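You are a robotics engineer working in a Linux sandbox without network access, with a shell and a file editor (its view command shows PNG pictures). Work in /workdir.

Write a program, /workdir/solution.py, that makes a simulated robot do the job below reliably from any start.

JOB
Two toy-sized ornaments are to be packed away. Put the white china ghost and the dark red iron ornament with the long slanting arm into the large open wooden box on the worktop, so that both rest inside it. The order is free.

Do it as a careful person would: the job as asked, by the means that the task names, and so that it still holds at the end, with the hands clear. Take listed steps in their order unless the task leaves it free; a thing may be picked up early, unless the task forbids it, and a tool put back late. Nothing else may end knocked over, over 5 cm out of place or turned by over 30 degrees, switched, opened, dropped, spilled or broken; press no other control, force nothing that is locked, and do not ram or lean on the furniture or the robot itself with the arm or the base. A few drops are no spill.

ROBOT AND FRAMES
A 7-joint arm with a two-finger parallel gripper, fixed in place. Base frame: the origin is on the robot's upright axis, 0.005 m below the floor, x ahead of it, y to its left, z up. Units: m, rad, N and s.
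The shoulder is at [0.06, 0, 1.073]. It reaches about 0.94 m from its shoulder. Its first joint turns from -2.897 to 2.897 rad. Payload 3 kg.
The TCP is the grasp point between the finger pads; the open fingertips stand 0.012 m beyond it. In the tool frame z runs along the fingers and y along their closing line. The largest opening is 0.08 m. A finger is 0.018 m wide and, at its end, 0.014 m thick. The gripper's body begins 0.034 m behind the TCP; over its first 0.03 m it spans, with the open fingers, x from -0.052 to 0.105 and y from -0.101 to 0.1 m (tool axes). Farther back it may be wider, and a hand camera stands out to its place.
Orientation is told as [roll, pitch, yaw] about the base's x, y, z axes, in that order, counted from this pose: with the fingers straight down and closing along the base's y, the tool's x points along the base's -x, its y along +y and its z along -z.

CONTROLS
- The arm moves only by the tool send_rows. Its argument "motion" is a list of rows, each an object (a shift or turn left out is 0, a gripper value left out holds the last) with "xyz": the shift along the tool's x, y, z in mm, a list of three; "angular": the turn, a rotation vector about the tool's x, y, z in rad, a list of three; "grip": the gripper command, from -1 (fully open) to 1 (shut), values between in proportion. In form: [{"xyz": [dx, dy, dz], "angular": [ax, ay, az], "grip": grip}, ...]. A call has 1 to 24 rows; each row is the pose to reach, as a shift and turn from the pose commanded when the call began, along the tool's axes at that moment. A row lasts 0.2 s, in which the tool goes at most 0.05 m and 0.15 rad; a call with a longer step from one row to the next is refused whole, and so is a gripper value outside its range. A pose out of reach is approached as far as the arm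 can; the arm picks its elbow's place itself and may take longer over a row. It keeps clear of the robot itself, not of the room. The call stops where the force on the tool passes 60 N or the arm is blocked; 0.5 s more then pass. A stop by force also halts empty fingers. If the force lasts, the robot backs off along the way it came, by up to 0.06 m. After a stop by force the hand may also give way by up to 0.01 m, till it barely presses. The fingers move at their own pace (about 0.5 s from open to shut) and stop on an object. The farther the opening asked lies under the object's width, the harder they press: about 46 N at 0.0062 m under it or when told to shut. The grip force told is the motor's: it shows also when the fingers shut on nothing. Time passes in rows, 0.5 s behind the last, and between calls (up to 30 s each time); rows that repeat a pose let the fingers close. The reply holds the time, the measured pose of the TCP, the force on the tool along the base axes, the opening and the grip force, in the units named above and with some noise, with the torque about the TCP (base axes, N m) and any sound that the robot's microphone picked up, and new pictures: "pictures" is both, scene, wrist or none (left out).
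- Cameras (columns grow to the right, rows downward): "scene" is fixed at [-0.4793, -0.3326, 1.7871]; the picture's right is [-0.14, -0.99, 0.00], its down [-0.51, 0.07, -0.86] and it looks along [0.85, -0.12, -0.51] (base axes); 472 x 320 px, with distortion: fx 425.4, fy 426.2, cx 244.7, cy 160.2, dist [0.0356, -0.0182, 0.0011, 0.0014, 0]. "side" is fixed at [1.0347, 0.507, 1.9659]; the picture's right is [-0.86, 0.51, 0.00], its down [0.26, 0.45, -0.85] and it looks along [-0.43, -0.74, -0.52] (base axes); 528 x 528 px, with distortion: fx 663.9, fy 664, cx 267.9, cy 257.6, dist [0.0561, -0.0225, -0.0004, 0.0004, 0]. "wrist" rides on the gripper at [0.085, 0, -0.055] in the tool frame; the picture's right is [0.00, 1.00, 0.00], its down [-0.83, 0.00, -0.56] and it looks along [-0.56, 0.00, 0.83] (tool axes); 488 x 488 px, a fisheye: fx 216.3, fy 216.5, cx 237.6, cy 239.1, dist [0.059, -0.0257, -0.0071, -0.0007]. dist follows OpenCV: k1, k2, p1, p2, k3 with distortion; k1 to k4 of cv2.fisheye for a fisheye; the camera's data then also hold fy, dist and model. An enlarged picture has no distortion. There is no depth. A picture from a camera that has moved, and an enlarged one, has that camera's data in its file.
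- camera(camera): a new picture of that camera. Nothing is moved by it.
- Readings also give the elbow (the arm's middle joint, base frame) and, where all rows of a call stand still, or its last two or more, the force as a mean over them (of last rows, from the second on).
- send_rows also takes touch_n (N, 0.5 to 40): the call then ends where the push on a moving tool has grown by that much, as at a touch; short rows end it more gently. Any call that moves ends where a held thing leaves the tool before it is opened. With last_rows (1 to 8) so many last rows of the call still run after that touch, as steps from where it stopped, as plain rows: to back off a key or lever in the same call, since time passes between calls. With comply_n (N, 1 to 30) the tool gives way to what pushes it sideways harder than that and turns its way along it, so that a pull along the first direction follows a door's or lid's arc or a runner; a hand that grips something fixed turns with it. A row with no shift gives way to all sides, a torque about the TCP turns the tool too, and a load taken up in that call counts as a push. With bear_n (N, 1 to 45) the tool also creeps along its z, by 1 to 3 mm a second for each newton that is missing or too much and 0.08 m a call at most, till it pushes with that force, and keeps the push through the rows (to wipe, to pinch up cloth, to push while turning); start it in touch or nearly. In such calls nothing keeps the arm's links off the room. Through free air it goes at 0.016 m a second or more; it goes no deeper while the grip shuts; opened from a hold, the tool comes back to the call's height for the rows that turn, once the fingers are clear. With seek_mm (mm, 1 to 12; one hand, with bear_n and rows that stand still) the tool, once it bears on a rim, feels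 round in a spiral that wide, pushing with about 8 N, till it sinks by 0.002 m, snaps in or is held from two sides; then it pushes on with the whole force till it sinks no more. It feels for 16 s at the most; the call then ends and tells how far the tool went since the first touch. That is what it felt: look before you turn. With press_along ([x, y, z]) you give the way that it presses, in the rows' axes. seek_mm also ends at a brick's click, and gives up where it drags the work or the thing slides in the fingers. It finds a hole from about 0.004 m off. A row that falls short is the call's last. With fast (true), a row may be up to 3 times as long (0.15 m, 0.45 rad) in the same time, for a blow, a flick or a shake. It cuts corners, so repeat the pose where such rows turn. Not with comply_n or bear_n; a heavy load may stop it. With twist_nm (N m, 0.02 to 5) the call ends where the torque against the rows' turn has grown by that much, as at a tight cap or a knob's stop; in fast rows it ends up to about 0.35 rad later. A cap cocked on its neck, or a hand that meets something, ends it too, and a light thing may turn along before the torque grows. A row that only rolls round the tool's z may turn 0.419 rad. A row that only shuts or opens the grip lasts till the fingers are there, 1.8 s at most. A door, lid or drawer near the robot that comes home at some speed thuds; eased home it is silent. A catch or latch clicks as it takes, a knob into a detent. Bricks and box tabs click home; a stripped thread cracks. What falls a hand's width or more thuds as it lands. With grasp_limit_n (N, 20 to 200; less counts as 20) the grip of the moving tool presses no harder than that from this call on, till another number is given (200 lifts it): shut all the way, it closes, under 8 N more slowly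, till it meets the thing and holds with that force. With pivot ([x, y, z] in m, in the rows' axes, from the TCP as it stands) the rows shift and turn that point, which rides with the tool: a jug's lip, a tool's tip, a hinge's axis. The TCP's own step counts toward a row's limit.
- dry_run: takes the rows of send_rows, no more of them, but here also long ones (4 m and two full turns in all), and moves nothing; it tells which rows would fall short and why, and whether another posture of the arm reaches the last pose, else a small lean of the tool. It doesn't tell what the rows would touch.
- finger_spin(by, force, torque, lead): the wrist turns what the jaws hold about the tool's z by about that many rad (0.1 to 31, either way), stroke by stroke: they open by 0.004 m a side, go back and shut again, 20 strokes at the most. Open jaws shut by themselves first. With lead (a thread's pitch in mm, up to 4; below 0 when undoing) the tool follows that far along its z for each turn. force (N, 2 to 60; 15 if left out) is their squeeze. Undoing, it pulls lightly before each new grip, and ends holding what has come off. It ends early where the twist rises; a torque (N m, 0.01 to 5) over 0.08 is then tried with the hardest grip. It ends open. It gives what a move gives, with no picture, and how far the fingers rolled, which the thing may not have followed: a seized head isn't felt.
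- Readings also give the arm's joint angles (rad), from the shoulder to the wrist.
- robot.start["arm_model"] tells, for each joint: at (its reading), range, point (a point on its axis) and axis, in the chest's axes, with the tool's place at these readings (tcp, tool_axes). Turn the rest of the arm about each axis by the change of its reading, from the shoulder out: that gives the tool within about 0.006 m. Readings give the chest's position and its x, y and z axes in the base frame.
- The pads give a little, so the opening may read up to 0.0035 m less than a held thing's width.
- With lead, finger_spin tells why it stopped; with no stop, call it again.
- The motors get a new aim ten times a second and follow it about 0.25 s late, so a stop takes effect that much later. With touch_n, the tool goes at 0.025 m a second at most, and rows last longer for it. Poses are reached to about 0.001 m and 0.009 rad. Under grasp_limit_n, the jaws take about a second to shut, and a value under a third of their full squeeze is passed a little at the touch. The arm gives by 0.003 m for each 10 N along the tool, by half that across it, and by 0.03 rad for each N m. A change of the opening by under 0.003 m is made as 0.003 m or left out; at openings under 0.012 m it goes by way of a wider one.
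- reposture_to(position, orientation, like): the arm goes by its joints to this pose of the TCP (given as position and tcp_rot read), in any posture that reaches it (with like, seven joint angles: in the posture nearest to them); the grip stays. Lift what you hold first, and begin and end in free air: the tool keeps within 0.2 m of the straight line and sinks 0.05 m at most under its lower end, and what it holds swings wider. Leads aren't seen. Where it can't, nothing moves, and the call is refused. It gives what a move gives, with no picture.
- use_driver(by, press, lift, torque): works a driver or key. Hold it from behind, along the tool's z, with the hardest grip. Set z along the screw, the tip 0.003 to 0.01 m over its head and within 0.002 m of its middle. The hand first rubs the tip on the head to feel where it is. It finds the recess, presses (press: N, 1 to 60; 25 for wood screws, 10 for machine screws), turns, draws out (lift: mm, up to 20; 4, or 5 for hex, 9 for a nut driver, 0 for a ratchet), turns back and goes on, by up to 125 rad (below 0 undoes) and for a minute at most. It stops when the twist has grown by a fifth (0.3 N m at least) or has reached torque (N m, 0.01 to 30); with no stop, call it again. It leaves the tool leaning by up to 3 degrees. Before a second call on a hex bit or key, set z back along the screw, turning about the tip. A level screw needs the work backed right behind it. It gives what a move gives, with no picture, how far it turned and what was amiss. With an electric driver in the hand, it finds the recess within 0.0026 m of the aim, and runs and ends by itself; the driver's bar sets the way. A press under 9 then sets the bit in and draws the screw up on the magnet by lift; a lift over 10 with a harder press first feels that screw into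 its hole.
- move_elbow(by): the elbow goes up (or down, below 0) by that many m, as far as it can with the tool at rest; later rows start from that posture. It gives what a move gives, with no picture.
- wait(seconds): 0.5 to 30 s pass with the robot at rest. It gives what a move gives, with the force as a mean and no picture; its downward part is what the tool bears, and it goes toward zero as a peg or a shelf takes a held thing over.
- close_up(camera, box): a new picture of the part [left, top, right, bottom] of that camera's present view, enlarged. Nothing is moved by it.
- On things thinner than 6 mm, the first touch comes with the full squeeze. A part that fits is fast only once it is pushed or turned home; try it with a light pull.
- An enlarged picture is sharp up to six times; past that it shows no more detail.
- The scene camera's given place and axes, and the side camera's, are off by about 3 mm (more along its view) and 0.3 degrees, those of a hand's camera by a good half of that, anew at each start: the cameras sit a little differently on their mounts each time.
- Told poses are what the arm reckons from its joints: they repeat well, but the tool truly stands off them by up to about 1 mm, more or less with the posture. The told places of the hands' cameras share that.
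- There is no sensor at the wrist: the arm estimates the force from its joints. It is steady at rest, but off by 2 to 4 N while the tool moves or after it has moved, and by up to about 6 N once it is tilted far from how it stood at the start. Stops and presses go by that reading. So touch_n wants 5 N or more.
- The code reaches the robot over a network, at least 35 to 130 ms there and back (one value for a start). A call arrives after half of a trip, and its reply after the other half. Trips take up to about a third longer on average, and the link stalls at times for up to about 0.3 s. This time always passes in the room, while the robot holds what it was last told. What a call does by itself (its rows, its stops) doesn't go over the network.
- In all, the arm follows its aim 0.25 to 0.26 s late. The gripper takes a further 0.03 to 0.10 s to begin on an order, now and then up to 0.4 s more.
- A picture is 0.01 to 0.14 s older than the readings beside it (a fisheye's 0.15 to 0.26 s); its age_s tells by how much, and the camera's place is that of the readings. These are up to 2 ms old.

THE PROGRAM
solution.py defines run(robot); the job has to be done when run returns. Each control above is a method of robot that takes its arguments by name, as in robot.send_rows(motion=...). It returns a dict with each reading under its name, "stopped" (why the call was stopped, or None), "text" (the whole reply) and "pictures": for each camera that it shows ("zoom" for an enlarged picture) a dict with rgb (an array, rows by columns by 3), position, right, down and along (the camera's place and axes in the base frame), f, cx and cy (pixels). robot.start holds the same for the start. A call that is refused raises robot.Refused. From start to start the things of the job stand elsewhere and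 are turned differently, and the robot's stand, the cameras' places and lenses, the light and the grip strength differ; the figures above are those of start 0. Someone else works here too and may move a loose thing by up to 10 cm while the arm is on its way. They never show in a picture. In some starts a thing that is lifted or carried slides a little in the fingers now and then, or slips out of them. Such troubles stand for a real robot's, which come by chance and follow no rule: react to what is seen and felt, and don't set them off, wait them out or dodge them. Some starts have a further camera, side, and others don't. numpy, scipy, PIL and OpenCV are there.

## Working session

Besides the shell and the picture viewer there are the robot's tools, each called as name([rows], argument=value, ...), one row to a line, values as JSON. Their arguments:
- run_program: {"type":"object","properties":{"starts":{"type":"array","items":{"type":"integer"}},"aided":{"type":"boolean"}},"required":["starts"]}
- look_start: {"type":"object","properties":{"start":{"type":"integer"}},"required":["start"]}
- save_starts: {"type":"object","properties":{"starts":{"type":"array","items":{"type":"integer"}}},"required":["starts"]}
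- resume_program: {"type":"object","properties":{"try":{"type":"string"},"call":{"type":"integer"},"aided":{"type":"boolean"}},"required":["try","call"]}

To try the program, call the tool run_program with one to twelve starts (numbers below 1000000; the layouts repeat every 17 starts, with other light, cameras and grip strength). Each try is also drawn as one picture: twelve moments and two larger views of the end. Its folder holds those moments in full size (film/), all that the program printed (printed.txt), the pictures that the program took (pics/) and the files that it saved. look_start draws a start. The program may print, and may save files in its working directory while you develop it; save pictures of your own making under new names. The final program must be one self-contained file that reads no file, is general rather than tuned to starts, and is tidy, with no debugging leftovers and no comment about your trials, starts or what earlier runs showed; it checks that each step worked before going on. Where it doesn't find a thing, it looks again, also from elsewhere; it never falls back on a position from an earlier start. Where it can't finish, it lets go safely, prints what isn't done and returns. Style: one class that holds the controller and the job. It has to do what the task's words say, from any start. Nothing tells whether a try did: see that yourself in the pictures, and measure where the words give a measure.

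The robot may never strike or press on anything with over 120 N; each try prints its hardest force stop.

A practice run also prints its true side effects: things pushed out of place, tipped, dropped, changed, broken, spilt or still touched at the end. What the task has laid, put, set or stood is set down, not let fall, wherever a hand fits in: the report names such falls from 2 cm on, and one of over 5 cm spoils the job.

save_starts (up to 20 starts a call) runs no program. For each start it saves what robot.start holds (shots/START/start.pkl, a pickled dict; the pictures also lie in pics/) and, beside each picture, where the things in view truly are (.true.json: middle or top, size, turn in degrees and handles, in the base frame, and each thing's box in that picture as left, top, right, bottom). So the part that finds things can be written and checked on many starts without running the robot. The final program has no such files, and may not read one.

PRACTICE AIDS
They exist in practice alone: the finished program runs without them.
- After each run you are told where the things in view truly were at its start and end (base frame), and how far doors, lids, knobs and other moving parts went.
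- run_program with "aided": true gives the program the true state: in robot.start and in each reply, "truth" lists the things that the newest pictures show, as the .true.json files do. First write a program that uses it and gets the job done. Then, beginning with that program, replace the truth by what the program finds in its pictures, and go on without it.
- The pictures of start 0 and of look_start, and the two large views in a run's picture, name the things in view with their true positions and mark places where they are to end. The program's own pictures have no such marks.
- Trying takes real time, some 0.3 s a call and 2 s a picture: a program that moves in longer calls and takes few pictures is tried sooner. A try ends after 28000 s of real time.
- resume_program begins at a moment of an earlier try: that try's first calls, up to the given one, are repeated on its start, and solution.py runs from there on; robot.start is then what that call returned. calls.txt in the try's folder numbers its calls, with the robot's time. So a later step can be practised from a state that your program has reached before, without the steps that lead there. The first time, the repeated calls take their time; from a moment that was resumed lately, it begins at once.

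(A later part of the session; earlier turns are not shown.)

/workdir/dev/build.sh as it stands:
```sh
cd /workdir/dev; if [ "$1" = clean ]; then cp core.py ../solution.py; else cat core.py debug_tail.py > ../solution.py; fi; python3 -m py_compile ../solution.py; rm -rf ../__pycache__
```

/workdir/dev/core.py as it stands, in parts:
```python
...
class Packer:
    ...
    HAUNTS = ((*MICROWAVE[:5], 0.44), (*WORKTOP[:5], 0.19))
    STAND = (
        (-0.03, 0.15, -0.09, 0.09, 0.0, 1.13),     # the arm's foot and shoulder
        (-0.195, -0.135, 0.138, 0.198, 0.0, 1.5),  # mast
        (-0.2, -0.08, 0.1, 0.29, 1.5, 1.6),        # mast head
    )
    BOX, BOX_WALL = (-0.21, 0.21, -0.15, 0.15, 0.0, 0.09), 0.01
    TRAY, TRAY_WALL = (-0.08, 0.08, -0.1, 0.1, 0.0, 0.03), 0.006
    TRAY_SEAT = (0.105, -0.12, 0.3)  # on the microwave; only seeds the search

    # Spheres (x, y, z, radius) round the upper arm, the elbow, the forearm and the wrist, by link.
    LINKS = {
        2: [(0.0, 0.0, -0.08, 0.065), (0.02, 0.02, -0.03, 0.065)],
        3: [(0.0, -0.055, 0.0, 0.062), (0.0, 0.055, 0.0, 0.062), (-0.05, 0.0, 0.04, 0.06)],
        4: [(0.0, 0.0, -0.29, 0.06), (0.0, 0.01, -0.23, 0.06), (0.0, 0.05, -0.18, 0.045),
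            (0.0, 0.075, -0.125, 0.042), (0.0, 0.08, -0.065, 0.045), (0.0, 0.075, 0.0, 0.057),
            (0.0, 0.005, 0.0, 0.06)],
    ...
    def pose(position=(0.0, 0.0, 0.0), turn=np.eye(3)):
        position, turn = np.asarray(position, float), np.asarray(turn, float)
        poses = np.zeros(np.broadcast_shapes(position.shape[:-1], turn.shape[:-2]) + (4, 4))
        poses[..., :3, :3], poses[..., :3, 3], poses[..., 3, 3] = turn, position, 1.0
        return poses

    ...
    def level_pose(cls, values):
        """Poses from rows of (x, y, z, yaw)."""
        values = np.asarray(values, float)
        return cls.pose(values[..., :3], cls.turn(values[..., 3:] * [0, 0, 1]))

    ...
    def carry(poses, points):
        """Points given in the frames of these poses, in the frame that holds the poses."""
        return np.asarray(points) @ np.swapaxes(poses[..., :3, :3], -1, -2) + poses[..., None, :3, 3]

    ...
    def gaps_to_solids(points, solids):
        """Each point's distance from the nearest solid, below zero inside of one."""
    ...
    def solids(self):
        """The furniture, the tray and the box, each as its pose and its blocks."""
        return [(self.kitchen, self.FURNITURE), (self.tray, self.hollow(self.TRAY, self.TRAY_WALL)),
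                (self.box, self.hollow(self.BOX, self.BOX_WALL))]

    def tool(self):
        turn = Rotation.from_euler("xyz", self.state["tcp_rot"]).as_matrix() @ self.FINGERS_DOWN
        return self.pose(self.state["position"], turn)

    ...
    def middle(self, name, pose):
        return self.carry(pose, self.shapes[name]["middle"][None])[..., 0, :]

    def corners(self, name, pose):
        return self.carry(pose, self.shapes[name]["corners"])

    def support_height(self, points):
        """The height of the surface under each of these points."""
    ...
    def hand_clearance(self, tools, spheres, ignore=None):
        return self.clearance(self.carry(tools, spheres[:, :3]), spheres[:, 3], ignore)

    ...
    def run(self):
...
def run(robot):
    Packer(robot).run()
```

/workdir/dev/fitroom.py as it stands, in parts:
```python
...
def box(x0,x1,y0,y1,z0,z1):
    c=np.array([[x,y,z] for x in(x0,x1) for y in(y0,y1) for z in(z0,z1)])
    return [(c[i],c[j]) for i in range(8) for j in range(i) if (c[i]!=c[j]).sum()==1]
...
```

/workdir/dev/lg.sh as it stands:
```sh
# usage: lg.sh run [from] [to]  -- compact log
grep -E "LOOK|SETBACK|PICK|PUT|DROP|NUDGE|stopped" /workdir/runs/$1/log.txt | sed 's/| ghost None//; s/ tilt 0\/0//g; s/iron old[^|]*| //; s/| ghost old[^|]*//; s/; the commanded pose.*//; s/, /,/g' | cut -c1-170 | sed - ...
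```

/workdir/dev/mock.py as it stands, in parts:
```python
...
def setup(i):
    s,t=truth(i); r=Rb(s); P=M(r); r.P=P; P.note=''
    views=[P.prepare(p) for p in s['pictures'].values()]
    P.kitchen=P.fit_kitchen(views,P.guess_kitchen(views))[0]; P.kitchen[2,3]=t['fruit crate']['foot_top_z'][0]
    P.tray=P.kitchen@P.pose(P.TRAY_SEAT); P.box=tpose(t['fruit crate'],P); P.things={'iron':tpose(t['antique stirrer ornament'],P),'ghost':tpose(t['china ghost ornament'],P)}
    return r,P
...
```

View /workdir/viz/a.png

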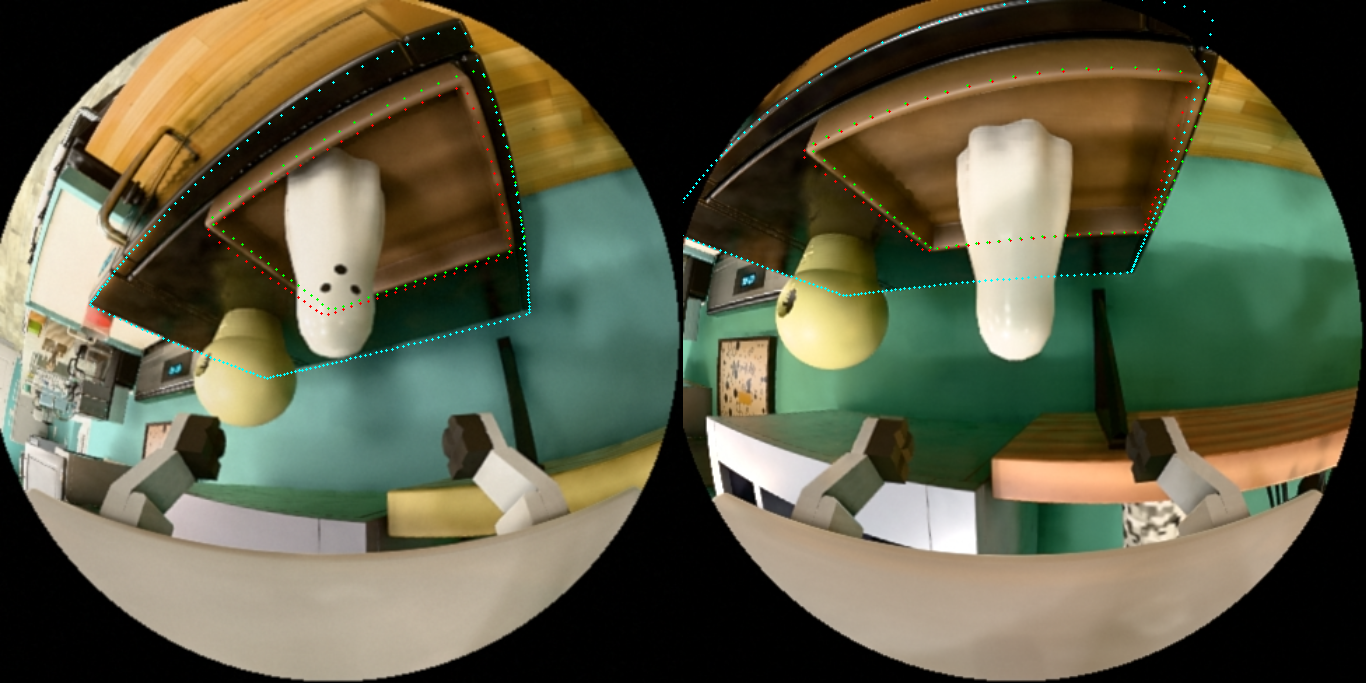

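```bash
cd /workdir/dev && export OMP_NUM_THREADS=1 OPENBLAS_NUM_THREADS=1 && sed -i 's/TRAY_SEAT = (0.105, -0.12, 0.3)/TRAY_SEAT = (0.105, -0.117, 0.3)/' core.py && cat > mock2.py <<'E'
"""mock with random shifts (mode s) or random fallen poses (mode f)"""
from mock import *
class M2(M):
    def look(s):
        for n in s.things:
            if n==s.sought and s.things[n] is None: s.things[n]=s.true[n]
            if n!=s.held and s.things[n] is not None: s.sightings[n]={'position':s.carry(s.tool(),[s.CAMERA])[0]}
def free(P,n,p):
    sp=P.shapes[n]['spheres']; c=P.corners(n,p)
    h=P.support_height(c); m=P.support_height(P.middle(n,p)[None])[0]
    low=c[c[:,2]<c[:,2].min()+0.003]
    return P.gaps_to_solids(c,P.solids()).min()>-0.001 and P.hand_clearance(p,sp,n)>-0.006 and np.abs(P.support_height(low)-m).max()<1e-6 and P.carry(np.linalg.inv(P.kitchen),low)[:,0].min()>-0.15
def make(mode,seed):
    r,P=setup(seed%17); P.__class__=M2; g=np.random.default_rng(seed); txt=''
    for n in P.things:
        for _ in range(2000):
            if mode=='s':
                a=g.uniform(0,6.3); p=P.pose(g.uniform(0.04,0.1)*np.array([np.cos(a),np.sin(a),0]))@P.things[n]@P.level_pose([0,0,0,g.uniform(-.5,.5)])
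            else:
                f=g.uniform(); m=(1-f)*P.middle(n,P.things[n])+f*P.box[:3,3]+g.normal(0,0.05,3); m[2]=P.support_height(m[None])[0]
                R=P.shapes[n]['rests']; p=P.level_pose([*m,g.uniform(0,6.3)])@R[g.integers(1,len(R))]
                if abs(m[2]-P.box[2,3]-P.BOX_WALL)<1e-6: continue
            if free(P,n,p): P.things[n]=p; break
        txt+=f" {n}@{P.carry(np.linalg.inv(P.kitchen),[P.middle(n,P.things[n])])[0].round(2)}"
    P.true=dict(P.things)
    if mode=='s': P.things['ghost']=None
    return r,P,txt
if __name__=='__main__':
    import io,contextlib,collections
    for seed in range(int(sys.argv[2]),int(sys.argv[3])):
        r,P,txt=make(sys.argv[1],seed); t0=time.time(); P.MAX_STEPS=10; b=io.StringIO()
        with contextlib.redirect_stdout(b): P.run()
        L=b.getvalue().split('\n')[:-1]
        print(seed,'OK' if L[-1].startswith('Both') else 'FAIL',f'{time.time()-t0:.0f}s min {r.minc} tilt {r.tilt:.0f} nudges {P.note.count("nudge")}',*((txt,dict(collections.Counter(L[:-1]))) if len(L)>1 or 'nudge' in P.note else ()),flush=True)
E
(timeout 570 python3 mock2.py s 0 34 > o1.txt 2>&1 & timeout 570 python3 mock2.py f 0 34 > o2.txt 2>&1; wait); cat o1.txt o2.txt | cut -c1-300
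```

```text
0 OK 6s min (0.026, 'slide pick iron') tilt 3 nudges 0
1 OK 7s min (0.009, 'slide pick iron') tilt 1 nudges 0
2 OK 7s min (0.008, 'slide pick iron') tilt 2 nudges 0
3 OK 6s min (0.009, 'travel put iron') tilt 1 nudges 0
4 OK 6s min (0.024, 'travel put ghost') tilt 4 nudges 0
5 OK 5s min (0.003, 'slide pick iron') tilt 2 nudges 0
6 OK 6s min (0.018, 'slide put iron') tilt 2 nudges 0
7 OK 6s min (0.023, 'travel put ghost') tilt 1 nudges 0
8 OK 5s min (0.017, 'travel put iron') tilt 3 nudges 0
9 OK 6s min (0.024, 'travel put ghost') tilt 3 nudges 0
10 OK 5s min (0.022, 'travel put ghost') tilt 9 nudges 0
11 OK 6s min (0.008, 'slide pick iron') tilt 5 nudges 0
12 OK 6s min (0.003, 'travel ') tilt 2 nudges 0
13 OK 6s min (0.014, 'slide put iron') tilt 1 nudges 0
14 OK 6s min (0.019, 'travel put iron') tilt 4 nudges 0
15 OK 6s min (0.005, 'travel put iron') tilt 2 nudges 0
16 OK 6s min (0.024, 'travel put ghost') tilt 4 nudges 0
17 OK 6s min (0.031, 'travel put ghost') tilt 3 nudges 0
18 OK 7s min (0.008, 'slide pick iron') tilt 1 nudges 0
19 OK 7s min (0.008, 'slide pick iron') tilt 6 nudges 0
20 OK 6s min (0.016, 'slide put iron') tilt 4 nudges 0
21 OK 6s min (0.032, 'slide put iron') tilt 1 nudges 0
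22 OK 6s min (0.023, 'travel put ghost') tilt 1 nudges 0
23 OK 6s min (0.002, 'travel put iron') tilt 3 nudges 0
24 OK 6s min (0.012, 'slide pick ghost') tilt 2 nudges 0
25 OK 6s min (0.033, 'travel put ghost') tilt 1 nudges 0
26 OK 6s min (0.025, 'travel put ghost') tilt 4 nudges 0
27 OK 6s min (0.017, 'travel put iron') tilt 10 nudges 0
28 OK 5s min (0.013, 'slide pick iron') tilt 3 nudges 0
29 OK 6s min (0.003, 'travel ') tilt 2 nudges 0
30 OK 6s min (0.02, 'slide pick ghost') tilt 3 nudges 0
31 OK 6s min (0.017, 'slide pick iron') tilt 1 nudges 0
32 OK 6s min (0.029, 'slide put iron') tilt 4 nudges 0
33 OK 7s min (0.019, 'slide put iron') tilt 2 nudges 0
0 OK 6s min (0.0, 'travel put iron') tilt 6 nudges 0
1 OK 7s min (0.007, 'slide pick ghost') tilt 2 nudges 0
2 OK 8s min (0.009, 'slide pick ghost') tilt 1 nudges 0
3 FAIL 26s min (0.006, 'slide put iron') tilt 2 nudges 2  iron@[0.05 0.19 0.02] ghost@[0.11 0.04 0.03] {'Setback: the hand can get at the ghost neither to take it nor to push it.': 7}
4 OK 7s min (-0.0, 'travel put iron') tilt 2 nudges 0
5 OK 6s min (0.004, 'slide put ghost') tilt 1 nudges 0
6 OK 7s min (0.009, 'travel put ghost') tilt 1 nudges 0
7 OK 6s min (0.004, 'slide pick ghost') tilt 2 nudges 0
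8 OK 10s min (0.007, 'slide nudge ghost') tilt 1 nudges 1  iron@[0.01 0.22 0.07] ghost@[0.19 0.19 0.03] {}
9 OK 12s min (-0.003, 'travel put iron') tilt 1 nudges 1  iron@[0.16 0.15 0.02] ghost@[0.22 0.08 0.03] {}
10 OK 6s min (0.017, 'slide pick ghost') tilt 1 nudges 0
11 OK 7s min (0.005, 'slide pick iron') tilt 1 nudges 1  iron@[0.05 0.1  0.02] ghost@[0.24 0.16 0.03] {}
12 OK 8s min (0.003, 'travel ') tilt 0 nudges 0
13 OK 7s min (0.007, 'slide put iron') tilt 2 nudges 0
14 OK 9s min (0.006, 'slide pick ghost') tilt 4 nudges 1  iron@[0.01 0.2  0.07] ghost@[0.15 0.09 0.03] {}
15 OK 7s min (0.01, 'slide put ghost') tilt 1 nudges 0
16 OK 5s min (0.006, 'slide pick ghost') tilt 2 nudges 0
17 OK 4s min (0.004, 'slide pick ghost') tilt 1 nudges 0
18 OK 7s min (0.002, 'slide pick ghost') tilt 4 nudges 0
19 OK 6s min (-0.0, 'travel put iron') tilt 3 nudges 0
20 OK 6s min (0.009, 'slide pick ghost') tilt 5 nudges 0
21 OK 6s min (0.005, 'slide pick ghost') tilt 0 nudges 0
22 OK 4s min (0.004, 'slide pick ghost') tilt 3 nudges 0
23 OK 6s min (-0.01, 'travel put iron') tilt 4 nudges 0
24 OK 7s min (0.006, 'slide put ghost') tilt 1 nudges 0
25 OK 6s min (-0.003, 'travel put iron') tilt 1 nudges 0
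26 OK 6s min (0.012, 'slide pick ghost') tilt 3 nudges 0
27 OK 7s min (0.01, 'slide pick ghost') tilt 2 nudges 0
28 OK 6s min (0.015, 'slide pick ghost') tilt 2 nudges 0
29 OK 7s min (0.003, 'travel ') tilt 1 nudges 0
30 OK 8s min (0.005, 'slide pick ghost') tilt 1 nudges 0
31 OK 4s min (0.0, 'travel put iron') tilt 2 nudges 0
32 OK 7s min (0.007, 'slide put iron') tilt 2 nudges 0
33 FAIL 35s min (0.007, 'slide nudge ghost') tilt 0 nudges 3  iron@[0.12 0.23 0.02] ghost@[ 0.22 -0.03  0.33] {'Setback: the hand can get at the ghost neither to take it nor to push it.': 6}
```

```bash
cd /workdir/dev && cp core.py core_v4.py && bash build.sh && grep -n "^DROP" ../solution.py; df -h /workdir | tail -1; du -sh /workdir/runs
```

```text
1378:DROP = {'iron': 2, 'ghost': 2}
/dev/vda        252G  2.1G   80G   3% /
569M	/workdir/runs
```

run_program(starts=[26,28,29,32,33,34,35,36], aided=true)

```text
start 26: the program ran to its end; ended at 304 s after 198 calls; force stops 0; side effects: none; picture: runs/012_start26/film.png
truly, at the start (base frame, m): china ghost ornament middle [0.655, 0.16, 1.286], turned -61.0 degrees; fruit crate middle [0.323, 0.646, 0.96], turned 168.0 degrees; antique stirrer ornament middle [0.521, 0.36, 0.969], turned 146.0 degrees; iron spider ornament middle [0.556, 0.488, 1.505], turned 40.0 degrees
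truly, at the end (base frame, m): china ghost ornament middle [0.22, 0.683, 0.952], turned 154.0 degrees; fruit crate middle [0.323, 0.646, 0.96], turned 168.0 degrees; antique stirrer ornament middle [0.344, 0.611, 0.978], turned -114.0 degrees; driftwood ornament middle [0.355, 0.809, 1.622], turned 40.0 degrees; iron spider ornament middle [0.556, 0.488, 1.505], turned 40.0 degrees
truly, parts that move: cutlery chest top drawer slides from 0 (shut) to 360 (open) mm: 0 at the start, 0 to 0 on the way, 0 at the end; microwave door turns from 0 (shut) to 100 (open) degrees: 0 at the start, 0 to 0 on the way, 0 at the end; cutlery chest second drawer slides from 0 (shut) to 360 (open) mm: 0 at the start, 0 to 0 on the way, 0 at the end; baking cupboard right drawer slides from 0 (shut) to 360 (open) mm: 0 at the start, 0 to 0 on the way, 0 at the end; microwave turntable turns from 0 (shut) to 360 (open) degrees: 0 at the start, 0 to 0 on the way, 0 at the end
Setback: the iron is not where the hand expected it.
Setback: the iron slipped out of the fingers.
Setback: the iron slipped out of the fingers.
Setback: the ghost slipped out of the fingers.
Setback: the ghost slipped out of the fingers.
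Both ornaments rest in the box.

start 28: the program ran to its end; ended at 1545 s after 1191 calls; force stops 0; side effects: old beater on the floor; ghost ornament was dropped, not set down; china ghost ornament was let fall 22 cm into its place; picture: runs/012_start28/film.png
truly, at the start (base frame, m): china ghost ornament middle [0.601, 0.36, 1.29], turned -94.0 degrees; fruit crate middle [0.252, 0.786, 0.964], turned -36.0 degrees; antique stirrer ornament middle [0.332, 0.355, 0.973], turned 44.0 degrees
truly, at the end (base frame, m): china ghost ornament middle [0.141, 0.852, 0.956], turned 102.0 degrees; fruit crate middle [0.252, 0.788, 0.964], turned -36.0 degrees; antique stirrer ornament middle [0.581, -0.08, 0.032], turned -180.0 degrees; little wooden tray middle [0.572, 0.342, 1.234], turned -51.0 degrees; birch cone ornament middle [0.638, 0.563, 1.644], turned 39.0 degrees; halloween skull ornament middle [0.786, 0.22, 1.29], turned -21.0 degrees; microwave door middle [0.551, 0.217, 1.075], turned to 0.0 degrees (shut 0.0, open 100.0); iron spider ornament middle [0.481, 0.693, 1.509], turned 39.0 degrees
truly, parts that move: microwave door turns from 0 (shut) to 100 (open) degrees: 0 at the start, 0 to 0 on the way, 0 at the end; cutlery chest top drawer slides from 0 (shut) to 360 (open) mm: 62.1 at the start, 60.4 to 62.1 on the way, 60.4 at the end; cutlery chest second drawer slides from 0 (shut) to 360 (open) mm: 0 at the start, 0 to 0 on the way, 0 at the end; microwave timer dial turns from 0 (shut) to 240 (open) degrees: 0 at the start, 0 to 0 on the way, 0 at the end; baking cupboard right drawer slides from 0 (shut) to 360 (open) mm: 0 at the start, 0 to 0 on the way, 0 at the end; microwave turntable turns from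 0 (shut) to 360 (open) degrees: 0 at the start, 0 to 0 on the way, 0 at the end
Setback: the iron slipped out of the fingers.
Setback: the iron slipped out of the fingers.
Setback: no clear place to look from.
Setback: the iron was not found.
Setback: the ghost slipped out of the fingers.
Setback: no clear place to look from.
Setback: the iron was not found.
Setback: no clear place to look from.
Setback: the iron was not found.
Setback: no clear place to look from.
Setback: the iron was not found.
Setback: no clear place to look from.
Setback: the iron was not found.
Setback: no clear place to look from.
Setback: the iron was not found.
Setback: no clear place to look from.
Setback: the iron was not found.
Setback: no clear place to look from.
Setback: the iron was not found.
Setback: no clear place to look from.
Setback: the iron was not found.
Setback: no clear place to look from.
Setback: the iron was not found.
Setback: no clear place to look from.
Setback: the iron was not found.
Setback: no clear place to look from.
Setback: the iron was not found.
Setback: no clear place to look from.
Setback: the iron was not found.
Setback: no clear place to look from.
Setback: the iron was not found.
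Setback: no clear place to look from.
Setback: the iron was not found.
Setback: no clear place to look from.
Setback: the iron was not found.
Setback: no clear place to look from.
Setback: the iron was not found.
Setback: no clear place to look from.
Setback: the iron was not found.
Setback: no clear place to look from.
Setback: the iron was not found.
Setback: no clear place to look from.
Setback: the iron was not found.
Not done: the iron was not seen in the box.

start 29: the program ran to its end; ended at 258 s after 175 calls; force stops 0; side effects: none; picture: runs/012_start29/film.png
truly, at the start (base frame, m): china ghost ornament middle [0.678, 0.156, 1.272], turned 22.0 degrees; fruit crate middle [0.21, 0.607, 0.946], turned 49.0 degrees; antique stirrer ornament middle [0.478, 0.377, 0.956], turned -36.0 degrees; little wooden tray middle [0.674, 0.2, 1.216], turned -44.0 degrees
truly, at the end (base frame, m): china ghost ornament middle [0.2, 0.497, 0.975], turned 110.0 degrees; fruit crate middle [0.21, 0.607, 0.946], turned 49.0 degrees; antique stirrer ornament middle [0.288, 0.695, 0.933], turned -123.0 degrees
truly, parts that move: microwave door turns from 0 (shut) to 100 (open) degrees: 0 at the start, 0 to 0 on the way, 0 at the end; cutlery chest top drawer slides from 0 (shut) to 360 (open) mm: 0 at the start, 0 to 0 on the way, 0 at the end; cutlery chest second drawer slides from 0 (shut) to 360 (open) mm: 0 at the start, 0 to 0 on the way, 0 at the end; baking cupboard right drawer slides from 0 (shut) to 360 (open) mm: 29.9 at the start, 29.9 to 29.9 on the way, 29.9 at the end; microwave timer dial turns from 0 (shut) to 240 (open) degrees: 0 at the start, 0 to 0 on the way, 0 at the end; microwave turntable turns from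 0 (shut) to 360 (open) degrees: -0 at the start, -0 to -0 on the way, -0 at the end
Setback: the iron slipped out of the fingers.
Setback: the iron slipped out of the fingers.
Setback: the place for the iron has changed.
Setback: no clear way for the arm.
Setback: the ghost slipped out of the fingers.
Setback: the ghost slipped out of the fingers.
Both ornaments rest in the box.

start 32: the program ran to its end; ended at 317 s after 213 calls; force stops 0; side effects: ghost ornament was dropped, not set down; china ghost ornament was let fall 13 cm into its place; picture: runs/012_start32/film.png
truly, at the start (base frame, m): china ghost ornament middle [0.648, 0.245, 1.277], turned 159.0 degrees; fruit crate middle [0.186, 0.701, 0.951], turned -145.0 degrees; antique stirrer ornament middle [0.459, 0.322, 0.961], turned 109.0 degrees; iron spider ornament middle [0.508, 0.547, 1.497], turned 48.0 degrees; little wooden tray middle [0.654, 0.215, 1.221], turned -42.0 degrees; birch cone ornament middle [0.684, 0.443, 1.631], turned 48.0 degrees
truly, at the end (base frame, m): china ghost ornament middle [0.255, 0.636, 0.943], turned 59.0 degrees; fruit crate middle [0.186, 0.7, 0.951], turned -145.0 degrees; antique stirrer ornament middle [0.091, 0.666, 0.97], turned 161.0 degrees; driftwood ornament middle [0.263, 0.836, 1.613], turned 48.0 degrees
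truly, parts that move: cutlery chest top drawer slides from 0 (shut) to 360 (open) mm: 0 at the start, 0 to 0 on the way, 0 at the end; microwave door turns from 0 (shut) to 100 (open) degrees: 0 at the start, 0 to 0 on the way, 0 at the end; cutlery chest second drawer slides from 0 (shut) to 360 (open) mm: 44.1 at the start, 44.1 to 44.1 on the way, 44.1 at the end; microwave turntable turns from 0 (shut) to 360 (open) degrees: 0 at the start, 0 to 0 on the way, 0 at the end; microwave timer dial turns from 0 (shut) to 240 (open) degrees: 0 at the start, 0 to 0 on the way, 0 at the end; baking cupboard right drawer slides from 0 (shut) to 360 (open) mm: 0 at the start, 0 to 0 on the way, 0 at the end
Setback: the iron is not where the hand expected it.
Setback: the iron slipped out of the fingers.
Setback: the iron slipped out of the fingers.
Setback: the ghost slipped out of the fingers.
Setback: no clear place to look from.
Setback: no clear place to look from.
Setback: no clear place to look from.
Setback: no clear place to look from.
Setback: no clear place to look from.
Setback: no clear place to look from.
Setback: no clear place to look from.
Setback: no clear place to look from.
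Setback: the hand can get at the ghost neither to take it nor to push it.
Setback: no clear place to look from.
Setback: no clear place to look from.
Setback: the ghost slipped out of the fingers.
Setback: the iron slipped out of the fingers.
Setback: the iron slipped out of the fingers.
Both ornaments rest in the box.

start 33: the program ran to its end; ended at 453 s after 297 calls; force stops 0; side effects: ghost ornament was dropped, not set down; old beater was dropped, not set down; picture: runs/012_start33/film.png
truly, at the start (base frame, m): china ghost ornament middle [0.573, -0.311, 1.281], turned -144.0 degrees; fruit crate middle [0.751, 0.338, 0.955], turned 175.0 degrees; antique stirrer ornament middle [0.576, 0.096, 0.964], turned 68.0 degrees; iron spider ornament middle [0.761, 0.015, 1.5], turned -3.0 degrees; birch cone ornament middle [0.791, -0.187, 1.635], turned -3.0 degrees; little wooden tray middle [0.595, -0.307, 1.225], turned -93.0 degrees
truly, at the end (base frame, m): china ghost ornament middle [0.833, 0.331, 0.946], turned -53.0 degrees; fruit crate middle [0.758, 0.347, 0.955], turned 174.0 degrees; antique stirrer ornament middle [0.694, 0.355, 0.942], turned -39.0 degrees; driftwood ornament middle [0.831, 0.387, 1.617], turned -3.0 degrees
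truly, parts that move: cutlery chest top drawer slides from 0 (shut) to 360 (open) mm: 0 at the start, 0 to 0 on the way, 0 at the end; microwave door turns from 0 (shut) to 100 (open) degrees: 0 at the start, 0 to 0 on the way, 0 at the end; baking cupboard right drawer slides from 0 (shut) to 360 (open) mm: 0 at the start, 0 to 0 on the way, 0 at the end; cutlery chest second drawer slides from 0 (shut) to 360 (open) mm: 0 at the start, 0 to 0 on the way, 0 at the end; microwave turntable turns from 0 (shut) to 360 (open) degrees: 0 at the start, 0 to 0 on the way, 0 at the end
Setback: the iron is not where the hand expected it.
Setback: the iron slipped out of the fingers.
Setback: the iron slipped out of the fingers.
Setback: the ghost slipped out of the fingers.
Setback: the ghost slipped out of the fingers.
Setback: the ghost slipped out of the fingers.
Setback: the iron is not where the hand expected it.
Setback: the iron slipped out of the fingers.
Setback: the iron slipped out of the fingers.
Setback: the place for the iron has changed.
Setback: the place for the iron has changed.
Both ornaments rest in the box.

start 34: the program ran to its end; ended at 572 s after 333 calls; force stops 0; side effects: none; picture: runs/012_start34/film.png
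truly, at the start (base frame, m): china ghost ornament middle [0.15, -0.729, 1.286], turned -160.0 degrees; fruit crate middle [0.643, -0.44, 0.96], turned -44.0 degrees; antique stirrer ornament middle [0.426, -0.643, 0.969], turned -174.0 degrees; little wooden tray middle [0.176, -0.738, 1.23], turned -138.0 degrees
truly, at the end (base frame, m): china ghost ornament middle [0.715, -0.483, 0.952], turned 119.0 degrees; fruit crate middle [0.643, -0.44, 0.96], turned -44.0 degrees; antique stirrer ornament middle [0.576, -0.377, 0.947], turned 84.0 degrees; iron spider ornament middle [0.522, -0.63, 1.505], turned -48.0 degrees; driftwood ornament middle [0.836, -0.419, 1.622], turned -48.0 degrees
truly, parts that move: microwave door turns from 0 (shut) to 100 (open) degrees: 0 at the start, 0 to 0 on the way, 0 at the end; cutlery chest top drawer slides from 0 (shut) to 360 (open) mm: 57.8 at the start, 57.8 to 57.8 on the way, 57.8 at the end; cutlery chest second drawer slides from 0 (shut) to 360 (open) mm: 0 at the start, 0 to 0 on the way, 0 at the end; microwave timer dial turns from 0 (shut) to 240 (open) degrees: 0 at the start, 0 to 0 on the way, 0 at the end; baking cupboard right drawer slides from 0 (shut) to 360 (open) mm: 53.6 at the start, 53.6 to 53.6 on the way, 53.6 at the end; pan cupboard drawer slides from 0 (shut) to 360 (open) mm: 0 at the start, 0 to 0 on the way, 0 at the end
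Setback: the iron slipped out of the fingers.
Setback: the iron slipped out of the fingers.
Setback: the place for the iron has changed.
Setback: the ghost slipped out of the fingers.
Setback: the ghost slipped out of the fingers.
Both ornaments rest in the box.

start 35: the program ran to its end; ended at 1631 s after 1249 calls; force stops 0; side effects: ghost ornament broken; old beater was dropped, not set down; antique stirrer ornament was let fall 15 cm into its place; picture: runs/012_start35/film.png
truly, at the start (base frame, m): china ghost ornament middle [0.54, -0.421, 1.281], turned -66.0 degrees; fruit crate middle [0.545, 0.155, 0.955], turned -69.0 degrees; antique stirrer ornament middle [0.58, -0.195, 0.964], turned -86.0 degrees; little wooden tray middle [0.569, -0.405, 1.225], turned -86.0 degrees; iron spider ornament middle [0.696, -0.066, 1.5], turned 4.0 degrees; birch cone ornament middle [0.75, -0.263, 1.635], turned 4.0 degrees
truly, at the end (base frame, m): china ghost ornament middle [7.55, 2.844, -60.006], turned -91.0 degrees; fruit crate middle [0.545, 0.156, 0.955], turned -68.0 degrees; antique stirrer ornament middle [0.52, 0.029, 0.971], turned -153.0 degrees; footed serving board middle [0.443, 0.709, 0.931], turned -86.0 degrees; baking cupboard right drawer middle [0.467, 0.33, 0.765], slid to 0.0 (shut 0.0, open 0.36)
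truly, parts that move: cutlery chest top drawer slides from 0 (shut) to 360 (open) mm: 0 at the start, 0 to 0 on the way, 0 at the end; microwave door turns from 0 (shut) to 100 (open) degrees: 0 at the start, 0 to 0 on the way, 0 at the end; cutlery chest second drawer slides from 0 (shut) to 360 (open) mm: 0 at the start, 0 to 0 on the way, 0 at the end; microwave turntable turns from 0 (shut) to 360 (open) degrees: 0 at the start, 0 to 0 on the way, -0 at the end; pan cupboard drawer slides from 0 (shut) to 360 (open) mm: 0 at the start, 0 to 0 on the way, 0 at the end; baking cupboard right drawer slides from 0 (shut) to 360 (open) mm: 0 at the start, 0 to 0 on the way, 0 at the end; microwave timer dial turns from 0 (shut) to 240 (open) degrees: 0 at the start, 0 to 0 on the way, 0 at the end
Setback: the iron slipped out of the fingers.
Setback: the iron slipped out of the fingers.
Setback: the ghost slipped out of the fingers.
Setback: the ghost was not found.
Setback: the ghost was not found.
Setback: the ghost was not found.
Setback: the ghost was not found.
Setback: the ghost was not found.
Setback: the ghost was not found.
Setback: the ghost was not found.
Setback: the ghost was not found.
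Setback: the ghost was not found.
Setback: the ghost was not found.
Setback: the ghost was not found.
Setback: the ghost was not found.
Setback: the ghost was not found.
Setback: the ghost was not found.
Setback: the ghost was not found.
Setback: the ghost was not found.
Setback: the ghost was not found.
Setback: the ghost was not found.
Setback: the ghost was not found.
Setback: the ghost was not found.
Not done: the ghost was not seen in the box.

start 36: the program ran to its end; ended at 287 s after 182 calls; force stops 0; side effects: none; picture: runs/012_start36/film.png
truly, at the start (base frame, m): china ghost ornament middle [0.692, 0.179, 1.28], turned -58.0 degrees; fruit crate middle [0.353, 0.636, 0.954], turned 111.0 degrees; antique stirrer ornament middle [0.608, 0.403, 0.963], turned -55.0 degrees
truly, at the end (base frame, m): china ghost ornament middle [0.253, 0.583, 0.945], turned -162.0 degrees; fruit crate middle [0.353, 0.635, 0.954], turned 111.0 degrees; antique stirrer ornament middle [0.395, 0.574, 0.941], turned -106.0 degrees; driftwood ornament middle [0.315, 0.812, 1.616], turned 44.0 degrees; iron spider ornament middle [0.541, 0.508, 1.499], turned 44.0 degrees
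truly, parts that move: microwave door turns from 0 (shut) to 100 (open) degrees: 0 at the start, 0 to 0 on the way, 0 at the end; cutlery chest top drawer slides from 0 (shut) to 360 (open) mm: 0 at the start, 0 to 0 on the way, 0 at the end; cutlery chest second drawer slides from 0 (shut) to 360 (open) mm: 0 at the start, 0 to 0 on the way, 0 at the end; pan cupboard drawer slides from 0 (shut) to 360 (open) mm: 55.9 at the start, 55.9 to 55.9 on the way, 55.9 at the end; microwave turntable turns from 0 (shut) to 360 (open) degrees: 0 at the start, 0 to 0 on the way, 0 at the end
Setback: the iron slipped out of the fingers.
Setback: the iron slipped out of the fingers.
Setback: the ghost slipped out of the fingers.
Setback: the ghost slipped out of the fingers.
Both ornaments rest in the box.
```

```bash
cd /workdir/dev && for s in 28; do echo == $s; bash lg.sh 012_start$s 1 22; done; echo == 35; bash lg.sh 012_start35 1 34 | grep -v "^  LOOK.*new" ; echo == 32; bash lg.sh 012_start32 | cut -c1-150; grep -h DROP ../runs/012*/log.txt
```

```text
== 28
  LOOK 0: iron new q0.95 d0.50 k[-0.08,0.05,0.05] e[-2,0,1]  | box e[-8,-1,1]
  LOOK 1: iron new q0.96 d0.30 k[-0.08,0.05,0.05] e[-2,0,3]  | box e[-8,-1,1]
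PICK iron lean 21 roll -0 h [0.007 0.    0.083] open 0.080 risk 0.0
  LOOK 2: iron new q0.95 d0.20 k[-0.07,0.04,0.05] e[1,-1,-2]  | box e[-8,-1,1]
  LOOK 3: iron new q0.94 d0.16 k[-0.07,0.04,0.05] e[1,-2,0]  | box e[-8,-1,1]
  LOOK 4: iron new q0.93 d0.13 k[-0.07,0.04,0.05] e[0,-2,1]  | box e[-8,-1,1]
PUT iron
DROP at [-0.077  0.072  0.116]
SETBACK the iron slipped out of the fingers
  LOOK 5: iron new q0.96 d0.30 k[-0.09,0.09,0.05] e[1,-2,0]  | box e[0,-8,1]
PICK iron lean 3 roll -0 h [0.006 0.    0.083] open 0.080 risk 0.0
  LOOK 6: iron new q0.97 d0.20 k[-0.08,0.09,0.05] e[0,-2,-1]  | box e[0,-8,1]
  LOOK 7: iron new q0.95 d0.16 k[-0.08,0.09,0.05] e[1,-2,-1]  | box e[0,-8,1]
  LOOK 8: iron new q0.93 d0.12 k[-0.09,0.09,0.05] e[0,-1,1]  | box e[0,-8,1]
PUT iron
DROP at [0.028 0.185 0.186]
SETBACK the iron slipped out of the fingers
  LOOK 9: iron LOST q-0.00 d0.30 e[-256,609,943] tilt 1/106  | box e[-1,-2,1]
  LOOK 10: iron LOST q0.00 d0.30 e[-256,609,943] tilt 1/106  | box e[2,1,1]
  LOOK 11: iron LOST q-0.07 d0.31 e[-256,609,943] tilt 1/106  | box e[2,1,1]
  LOOK 12: iron LOST q-0.21 d0.37 e[-256,609,943] tilt 1/106  | box e[0,1,1]
  LOOK 13: iron LOST q-0.10 d0.35 e[-256,609,943] tilt 1/106  | box e[4,-1,1]
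== 35
PICK iron lean 30 roll -25 h [0.023 0.001 0.085] open 0.080 risk 2.7
PUT iron
DROP at [0.171 0.232 0.173]
SETBACK the iron slipped out of the fingers
PICK iron lean 3 roll 1 h [-0.009  0.003  0.049] open 0.080 risk 0.6
PUT iron
DROP at [0.077 0.289 0.217]
SETBACK the iron slipped out of the fingers
PICK ghost lean 30 roll -0 h [ 0.001 -0.001  0.102] open 0.080 risk 0.0
PUT ghost
DROP at [0.061 0.048 0.396]
SETBACK the ghost slipped out of the fingers
  LOOK 15: ghost LOST q-0.11 d0.30 e[-7035,-3088,60984] tilt 1/95 | box e[1,2,2] | tray [-3.0,6.0]
  LOOK 16: ghost LOST q0.00 d0.63 e[-7035,-3088,60984] tilt 1/95 | box e[1,2,2]
  LOOK 17: ghost LOST q0.00 d0.51 e[-7035,-3088,60984] tilt 1/95 | box e[0,-6,2]
  LOOK 21: ghost LOST q-0.20 d0.40 e[-7035,-3088,60984] tilt 1/95 | box e[-1,-1,2]
== 32
  LOOK 0: iron new q0.95 d0.51 k[0.05,0.1,0.05] e[2,-1,-3]  | box e[0,-1,-2]
  LOOK 1: iron new q0.96 d0.29 k[0.05,0.1,0.05] e[1,1,2]  | box e[0,-1,-2]
PICK iron lean 30 roll -27 h [ 0.023 -0.001  0.085] open 0.080 risk 0.5
  LOOK 2: iron new q0.96 d0.18 k[0.05,0.1,0.05] e[1,1,1]  | box e[0,-1,-2]
  LOOK 3: iron new q0.96 d0.11 k[0.0,0.14,0.05] e[1,1,0]  | box e[0,-1,-2]
SETBACK the iron is not where the hand expected it
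  LOOK 4: iron new q0.96 d0.30 k[0.0,0.14,0.05] e[1,-1,-3]  | box e[0,-1,-2]
PICK iron lean 3 roll 2 h [ 0.006 -0.     0.083] open 0.080 risk 0.0
  LOOK 5: iron new q0.97 d0.20 k[0.0,0.14,0.05] e[1,-1,-2]  | box e[0,-1,-2]
  LOOK 6: iron new q0.96 d0.16 k[0.0,0.14,0.05] e[0,-1,-1]  | box e[0,-1,-2]
  LOOK 7: iron new q0.92 d0.12 k[0.0,0.14,0.06] e[0,-1,2]  | box e[0,-1,-2]
59.1 call 5  [0.398,0.312,1.036] F [-0.3,2.5,-0.2] w 0.0 29.7  stopped in row 5: the held thing left the tool
SETBACK the iron slipped out of the fingers
  LOOK 8: iron new q0.97 d0.37 k[-0.01,0.13,0.05] e[0,2,-3]  | box e[0,-7,-2]
PICK iron lean 3 roll 0 h [0.006 0.    0.083] open 0.080 risk 0.0
  LOOK 9: iron new q0.97 d0.19 k[-0.01,0.13,0.05] e[0,1,-1]  | box e[0,-7,-2]
  LOOK 10: iron new q0.97 d0.16 k[-0.01,0.13,0.05] e[1,1,-1]  | box e[0,-7,-2]
  LOOK 11: iron new q0.95 d0.12 k[-0.01,0.13,0.05] e[0,1,1]  | box e[0,-7,-2]
PUT iron
93.3 call   [0.374,0.35,1.062] F [-0.3,-0.2,1.7] w 0.0 28.7 0.288 the held thing left the tool
SETBACK the iron slipped out of the fingers
  LOOK 12: iron LOST q0.00 d0.53 e[-26,49,-3] tilt 1/0 | ghost new q0.95 d0.29 k[0.12,-0.09,0.36] e[-4,-1,1] | box e[0,-7,-2]
PICK ghost lean 30 roll -0 h [0.001 0.    0.102] open 0.080 risk 0.1
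  LOOK 13: iron LOST q0.00 d0.52 e[-26,49,-3] tilt 1/0 | ghost new q0.97 d0.20 k[0.12,-0.09,0.36] e[-2,0,1] | box e[0,-7,-2]
  LOOK 14: iron LOST q0.00 d0.48 e[-26,49,-3] tilt 1/0 | ghost new q0.96 d0.16 k[0.12,-0.09,0.36] e[0,1,-1] | box e[0,-7,-2]
  LOOK 15: iron LOST q0.00 d0.45 e[-26,49,-3] tilt 1/0 | ghost new q0.95 d0.12 k[0.12,-0.09,0.36] e[1,3,-2] | box e[0,-7,-2]
PUT ghost
DROP at [ 0.08  -0.009  0.411]
SETBACK the ghost slipped out of the fingers
  LOOK 16: iron LOST q0.17 d0.57 e[-26,49,-3] tilt 1/0 | ghost new q0.66 d0.62 k[0.09,-0.51,0.33] e[520,-562,297] tilt 100/100 | box e[0,-2,-2]
  LOOK 17: iron LOST q0.00 d0.69 e[-26,49,-3] tilt 1/0 | ghost new q0.61 d0.46 k[0.19,-0.56,0.33] e[614,-512,297] tilt 100/100 | box e[0,-2,-2]
SETBACK the hand can get at the ghost neither to take it nor to push it
  LOOK 18: iron LOST q0.00 d0.65 e[-26,49,-3] tilt 1/0 | ghost LOST q0.00 d0.47 e[614,-512,297] tilt 100/100 | box e[3,-4,-2]
  LOOK 19: iron LOST q0.00 d0.68 e[-26,49,-3] tilt 1/0 | ghost LOST q-0.02 d0.56 e[614,-512,297] tilt 100/100 | box e[8,-3,-2]
  LOOK 20: iron new q0.96 d0.32 k[-0.0,0.13,0.05] e[3,-1,-3] | ghost new q0.95 d0.36 k[0.18,0.27,0.03] e[0,2,-3] tilt 100/100 | box e[2,1,-2]
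PICK ghost lean 21 roll -1 h [ 0.003 -0.001  0.064] open 0.080 risk 0.0
  LOOK 21: ghost new q0.93 d0.16 k[0.18,0.27,0.03] e[-1,1,-2] tilt 100/100 | box e[2,1,-2]
  LOOK 22: ghost new q0.93 d0.12 k[0.18,0.27,0.03] e[-1,2,-5] tilt 100/100 | box e[2,1,-2]
  LOOK 23: ghost new q0.56 d0.09 k[0.18,0.27,0.03] e[3,-1,-6] tilt 100/100 | box e[2,1,-2]
PUT ghost
DROP at [0.121 0.471 0.169]
SETBACK the ghost slipped out of the fingers
PICK iron lean 3 roll -0 h [ 0.006 -0.     0.083] open 0.080 risk 0.0
  LOOK 24: iron new q0.97 d0.19 k[-0.0,0.13,0.05] e[0,1,-1] | ghost LOST q0.00 d0.40 e[-10,-15,-1] tilt 100/100 | box e[2,1,-2]
  LOOK 25: iron new q0.96 d0.16 k[-0.0,0.13,0.05] e[0,1,-1] | ghost LOST q0.00 d0.38 e[-10,-15,-1] tilt 100/100 | box e[2,1,-2]
  LOOK 26: iron new q0.95 d0.12 k[-0.0,0.13,0.05] e[0,1,0] | ghost LOST q0.00 d0.36 e[-10,-15,-1] tilt 100/100 | box e[2,1,-2]
222.8 call 5  [0.402,0.304,1.033] F [0.5,1.5,0.5] w 0.0 28.7  stopped in row 5: the held thing left the tool
SETBACK the iron slipped out of the fingers
  LOOK 27: iron new q0.97 d0.37 k[-0.0,0.13,0.05] e[1,1,-3] | ghost LOST q0.50 d0.51 e[-10,-15,-1] tilt 100/100 | box e[-1,-1,-2]
PICK iron lean 3 roll 1 h [0.006 0.    0.083] open 0.080 risk 0.0
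  LOOK 28: iron new q0.97 d0.19 k[-0.0,0.13,0.05] e[1,1,-2] | ghost LOST q0.00 d0.40 e[-10,-15,-1] tilt 100/100 | box e[-1,-1,-2]
  LOOK 29: iron new q0.96 d0.16 k[-0.0,0.13,0.05] e[1,1,-1] | ghost LOST q0.00 d0.38 e[-10,-15,-1] tilt 100/100 | box e[-1,-1,-2]
  LOOK 30: iron new q0.96 d0.12 k[-0.0,0.13,0.05] e[0,1,1] tilt 1/0 | ghost LOST q0.00 d0.36 e[-10,-15,-1] tilt 100/100 | box e[-1,-1,-2]
PUT iron
DROP at [0.01  0.15  0.106]
SETBACK the iron slipped out of the fingers
  LOOK 31: iron new q0.97 d0.30 k[0.01,0.15,0.05] e[1,0,-4] | ghost LOST q0.00 d0.48 e[-10,-15,-1] tilt 100/100 | box e[-1,-1,-2]
PICK iron lean 3 roll -3 h [0.006 0.    0.083] open 0.080 risk 0.0
  LOOK 32: iron new q0.97 d0.19 k[0.01,0.15,0.05] e[0,-1,-3] | ghost LOST q0.00 d0.42 e[-10,-15,-1] tilt 100/100 | box e[-1,-1,-2]
  LOOK 33: iron new q0.96 d0.16 k[0.01,0.15,0.05] e[0,-1,-1] tilt 1/0 | ghost LOST q0.00 d0.40 e[-10,-15,-1] tilt 100/100 | box e[-1,-1,-2]
  LOOK 34: iron new q0.93 d0.12 k[0.01,0.15,0.05] e[0,-1,-1] tilt 1/0 | ghost LOST q0.00 d0.39 e[-10,-15,-1] tilt 100/100 | box e[-1,-1,-2]
PUT iron
  LOOK 35: iron held q0.70 d0.12 e[4,10,-6] tilt 0/4 | ghost new q0.75 d0.28 k[0.13,0.46,0.03] e[4,-10,-7] tilt 100/100 | box e[-1,-1,-2]
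304.9 call 23 5 [0.093,0.673,0.992] F [-0.8,1.6,-8.2] w 0.0212 39.4  stopped in row 17: the force on the tool changed by as much as was asked
  LOOK 36: iron new q0.97 d0.20 k[0.06,0.6,0.06] e[0,-1,-3] tilt 1/0 | ghost new q0.76 d0.26 k[0.13,0.46,0.04] e[2,-6,-7] tilt 101/100 | box e[-1,0,-2
  LOOK 37: iron new q0.95 d0.37 k[0.06,0.6,0.06] e[1,1,-3] tilt 1/0 | ghost new q0.93 d0.39 k[0.14,0.47,0.04] e[3,-3,-7] tilt 101/100 | box e[3,2,-2]
DROP at [0.019 0.326 0.179]
DROP at [0.005 0.179 0.111]
DROP at [0.205 0.261 0.184]
DROP at [0.247 0.174 0.136]
DROP at [-0.077  0.072  0.116]
DROP at [0.028 0.185 0.186]
DROP at [0.126 0.42  0.25 ]
DROP at [0.1   0.146 0.095]
DROP at [0.087 0.212 0.168]
DROP at [0.033 0.14  0.268]
DROP at [0.033 0.287 0.178]
DROP at [ 0.08  -0.009  0.411]
DROP at [0.121 0.471 0.169]
DROP at [0.01  0.15  0.106]
DROP at [0.017 0.329 0.185]
DROP at [0.021 0.218 0.125]
DROP at [0.006 0.414 0.242]
DROP at [0.107 0.177 0.164]
DROP at [0.078 0.162 0.163]
DROP at [0.072 0.073 0.402]
DROP at [0.026 0.116 0.126]
DROP at [0.171 0.232 0.173]
DROP at [0.077 0.289 0.217]
DROP at [0.061 0.048 0.396]
DROP at [0.18  0.145 0.158]
DROP at [0.149 0.128 0.127]
DROP at [ 0.067 -0.     0.423]
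DROP at [0.114 0.259 0.162]
```

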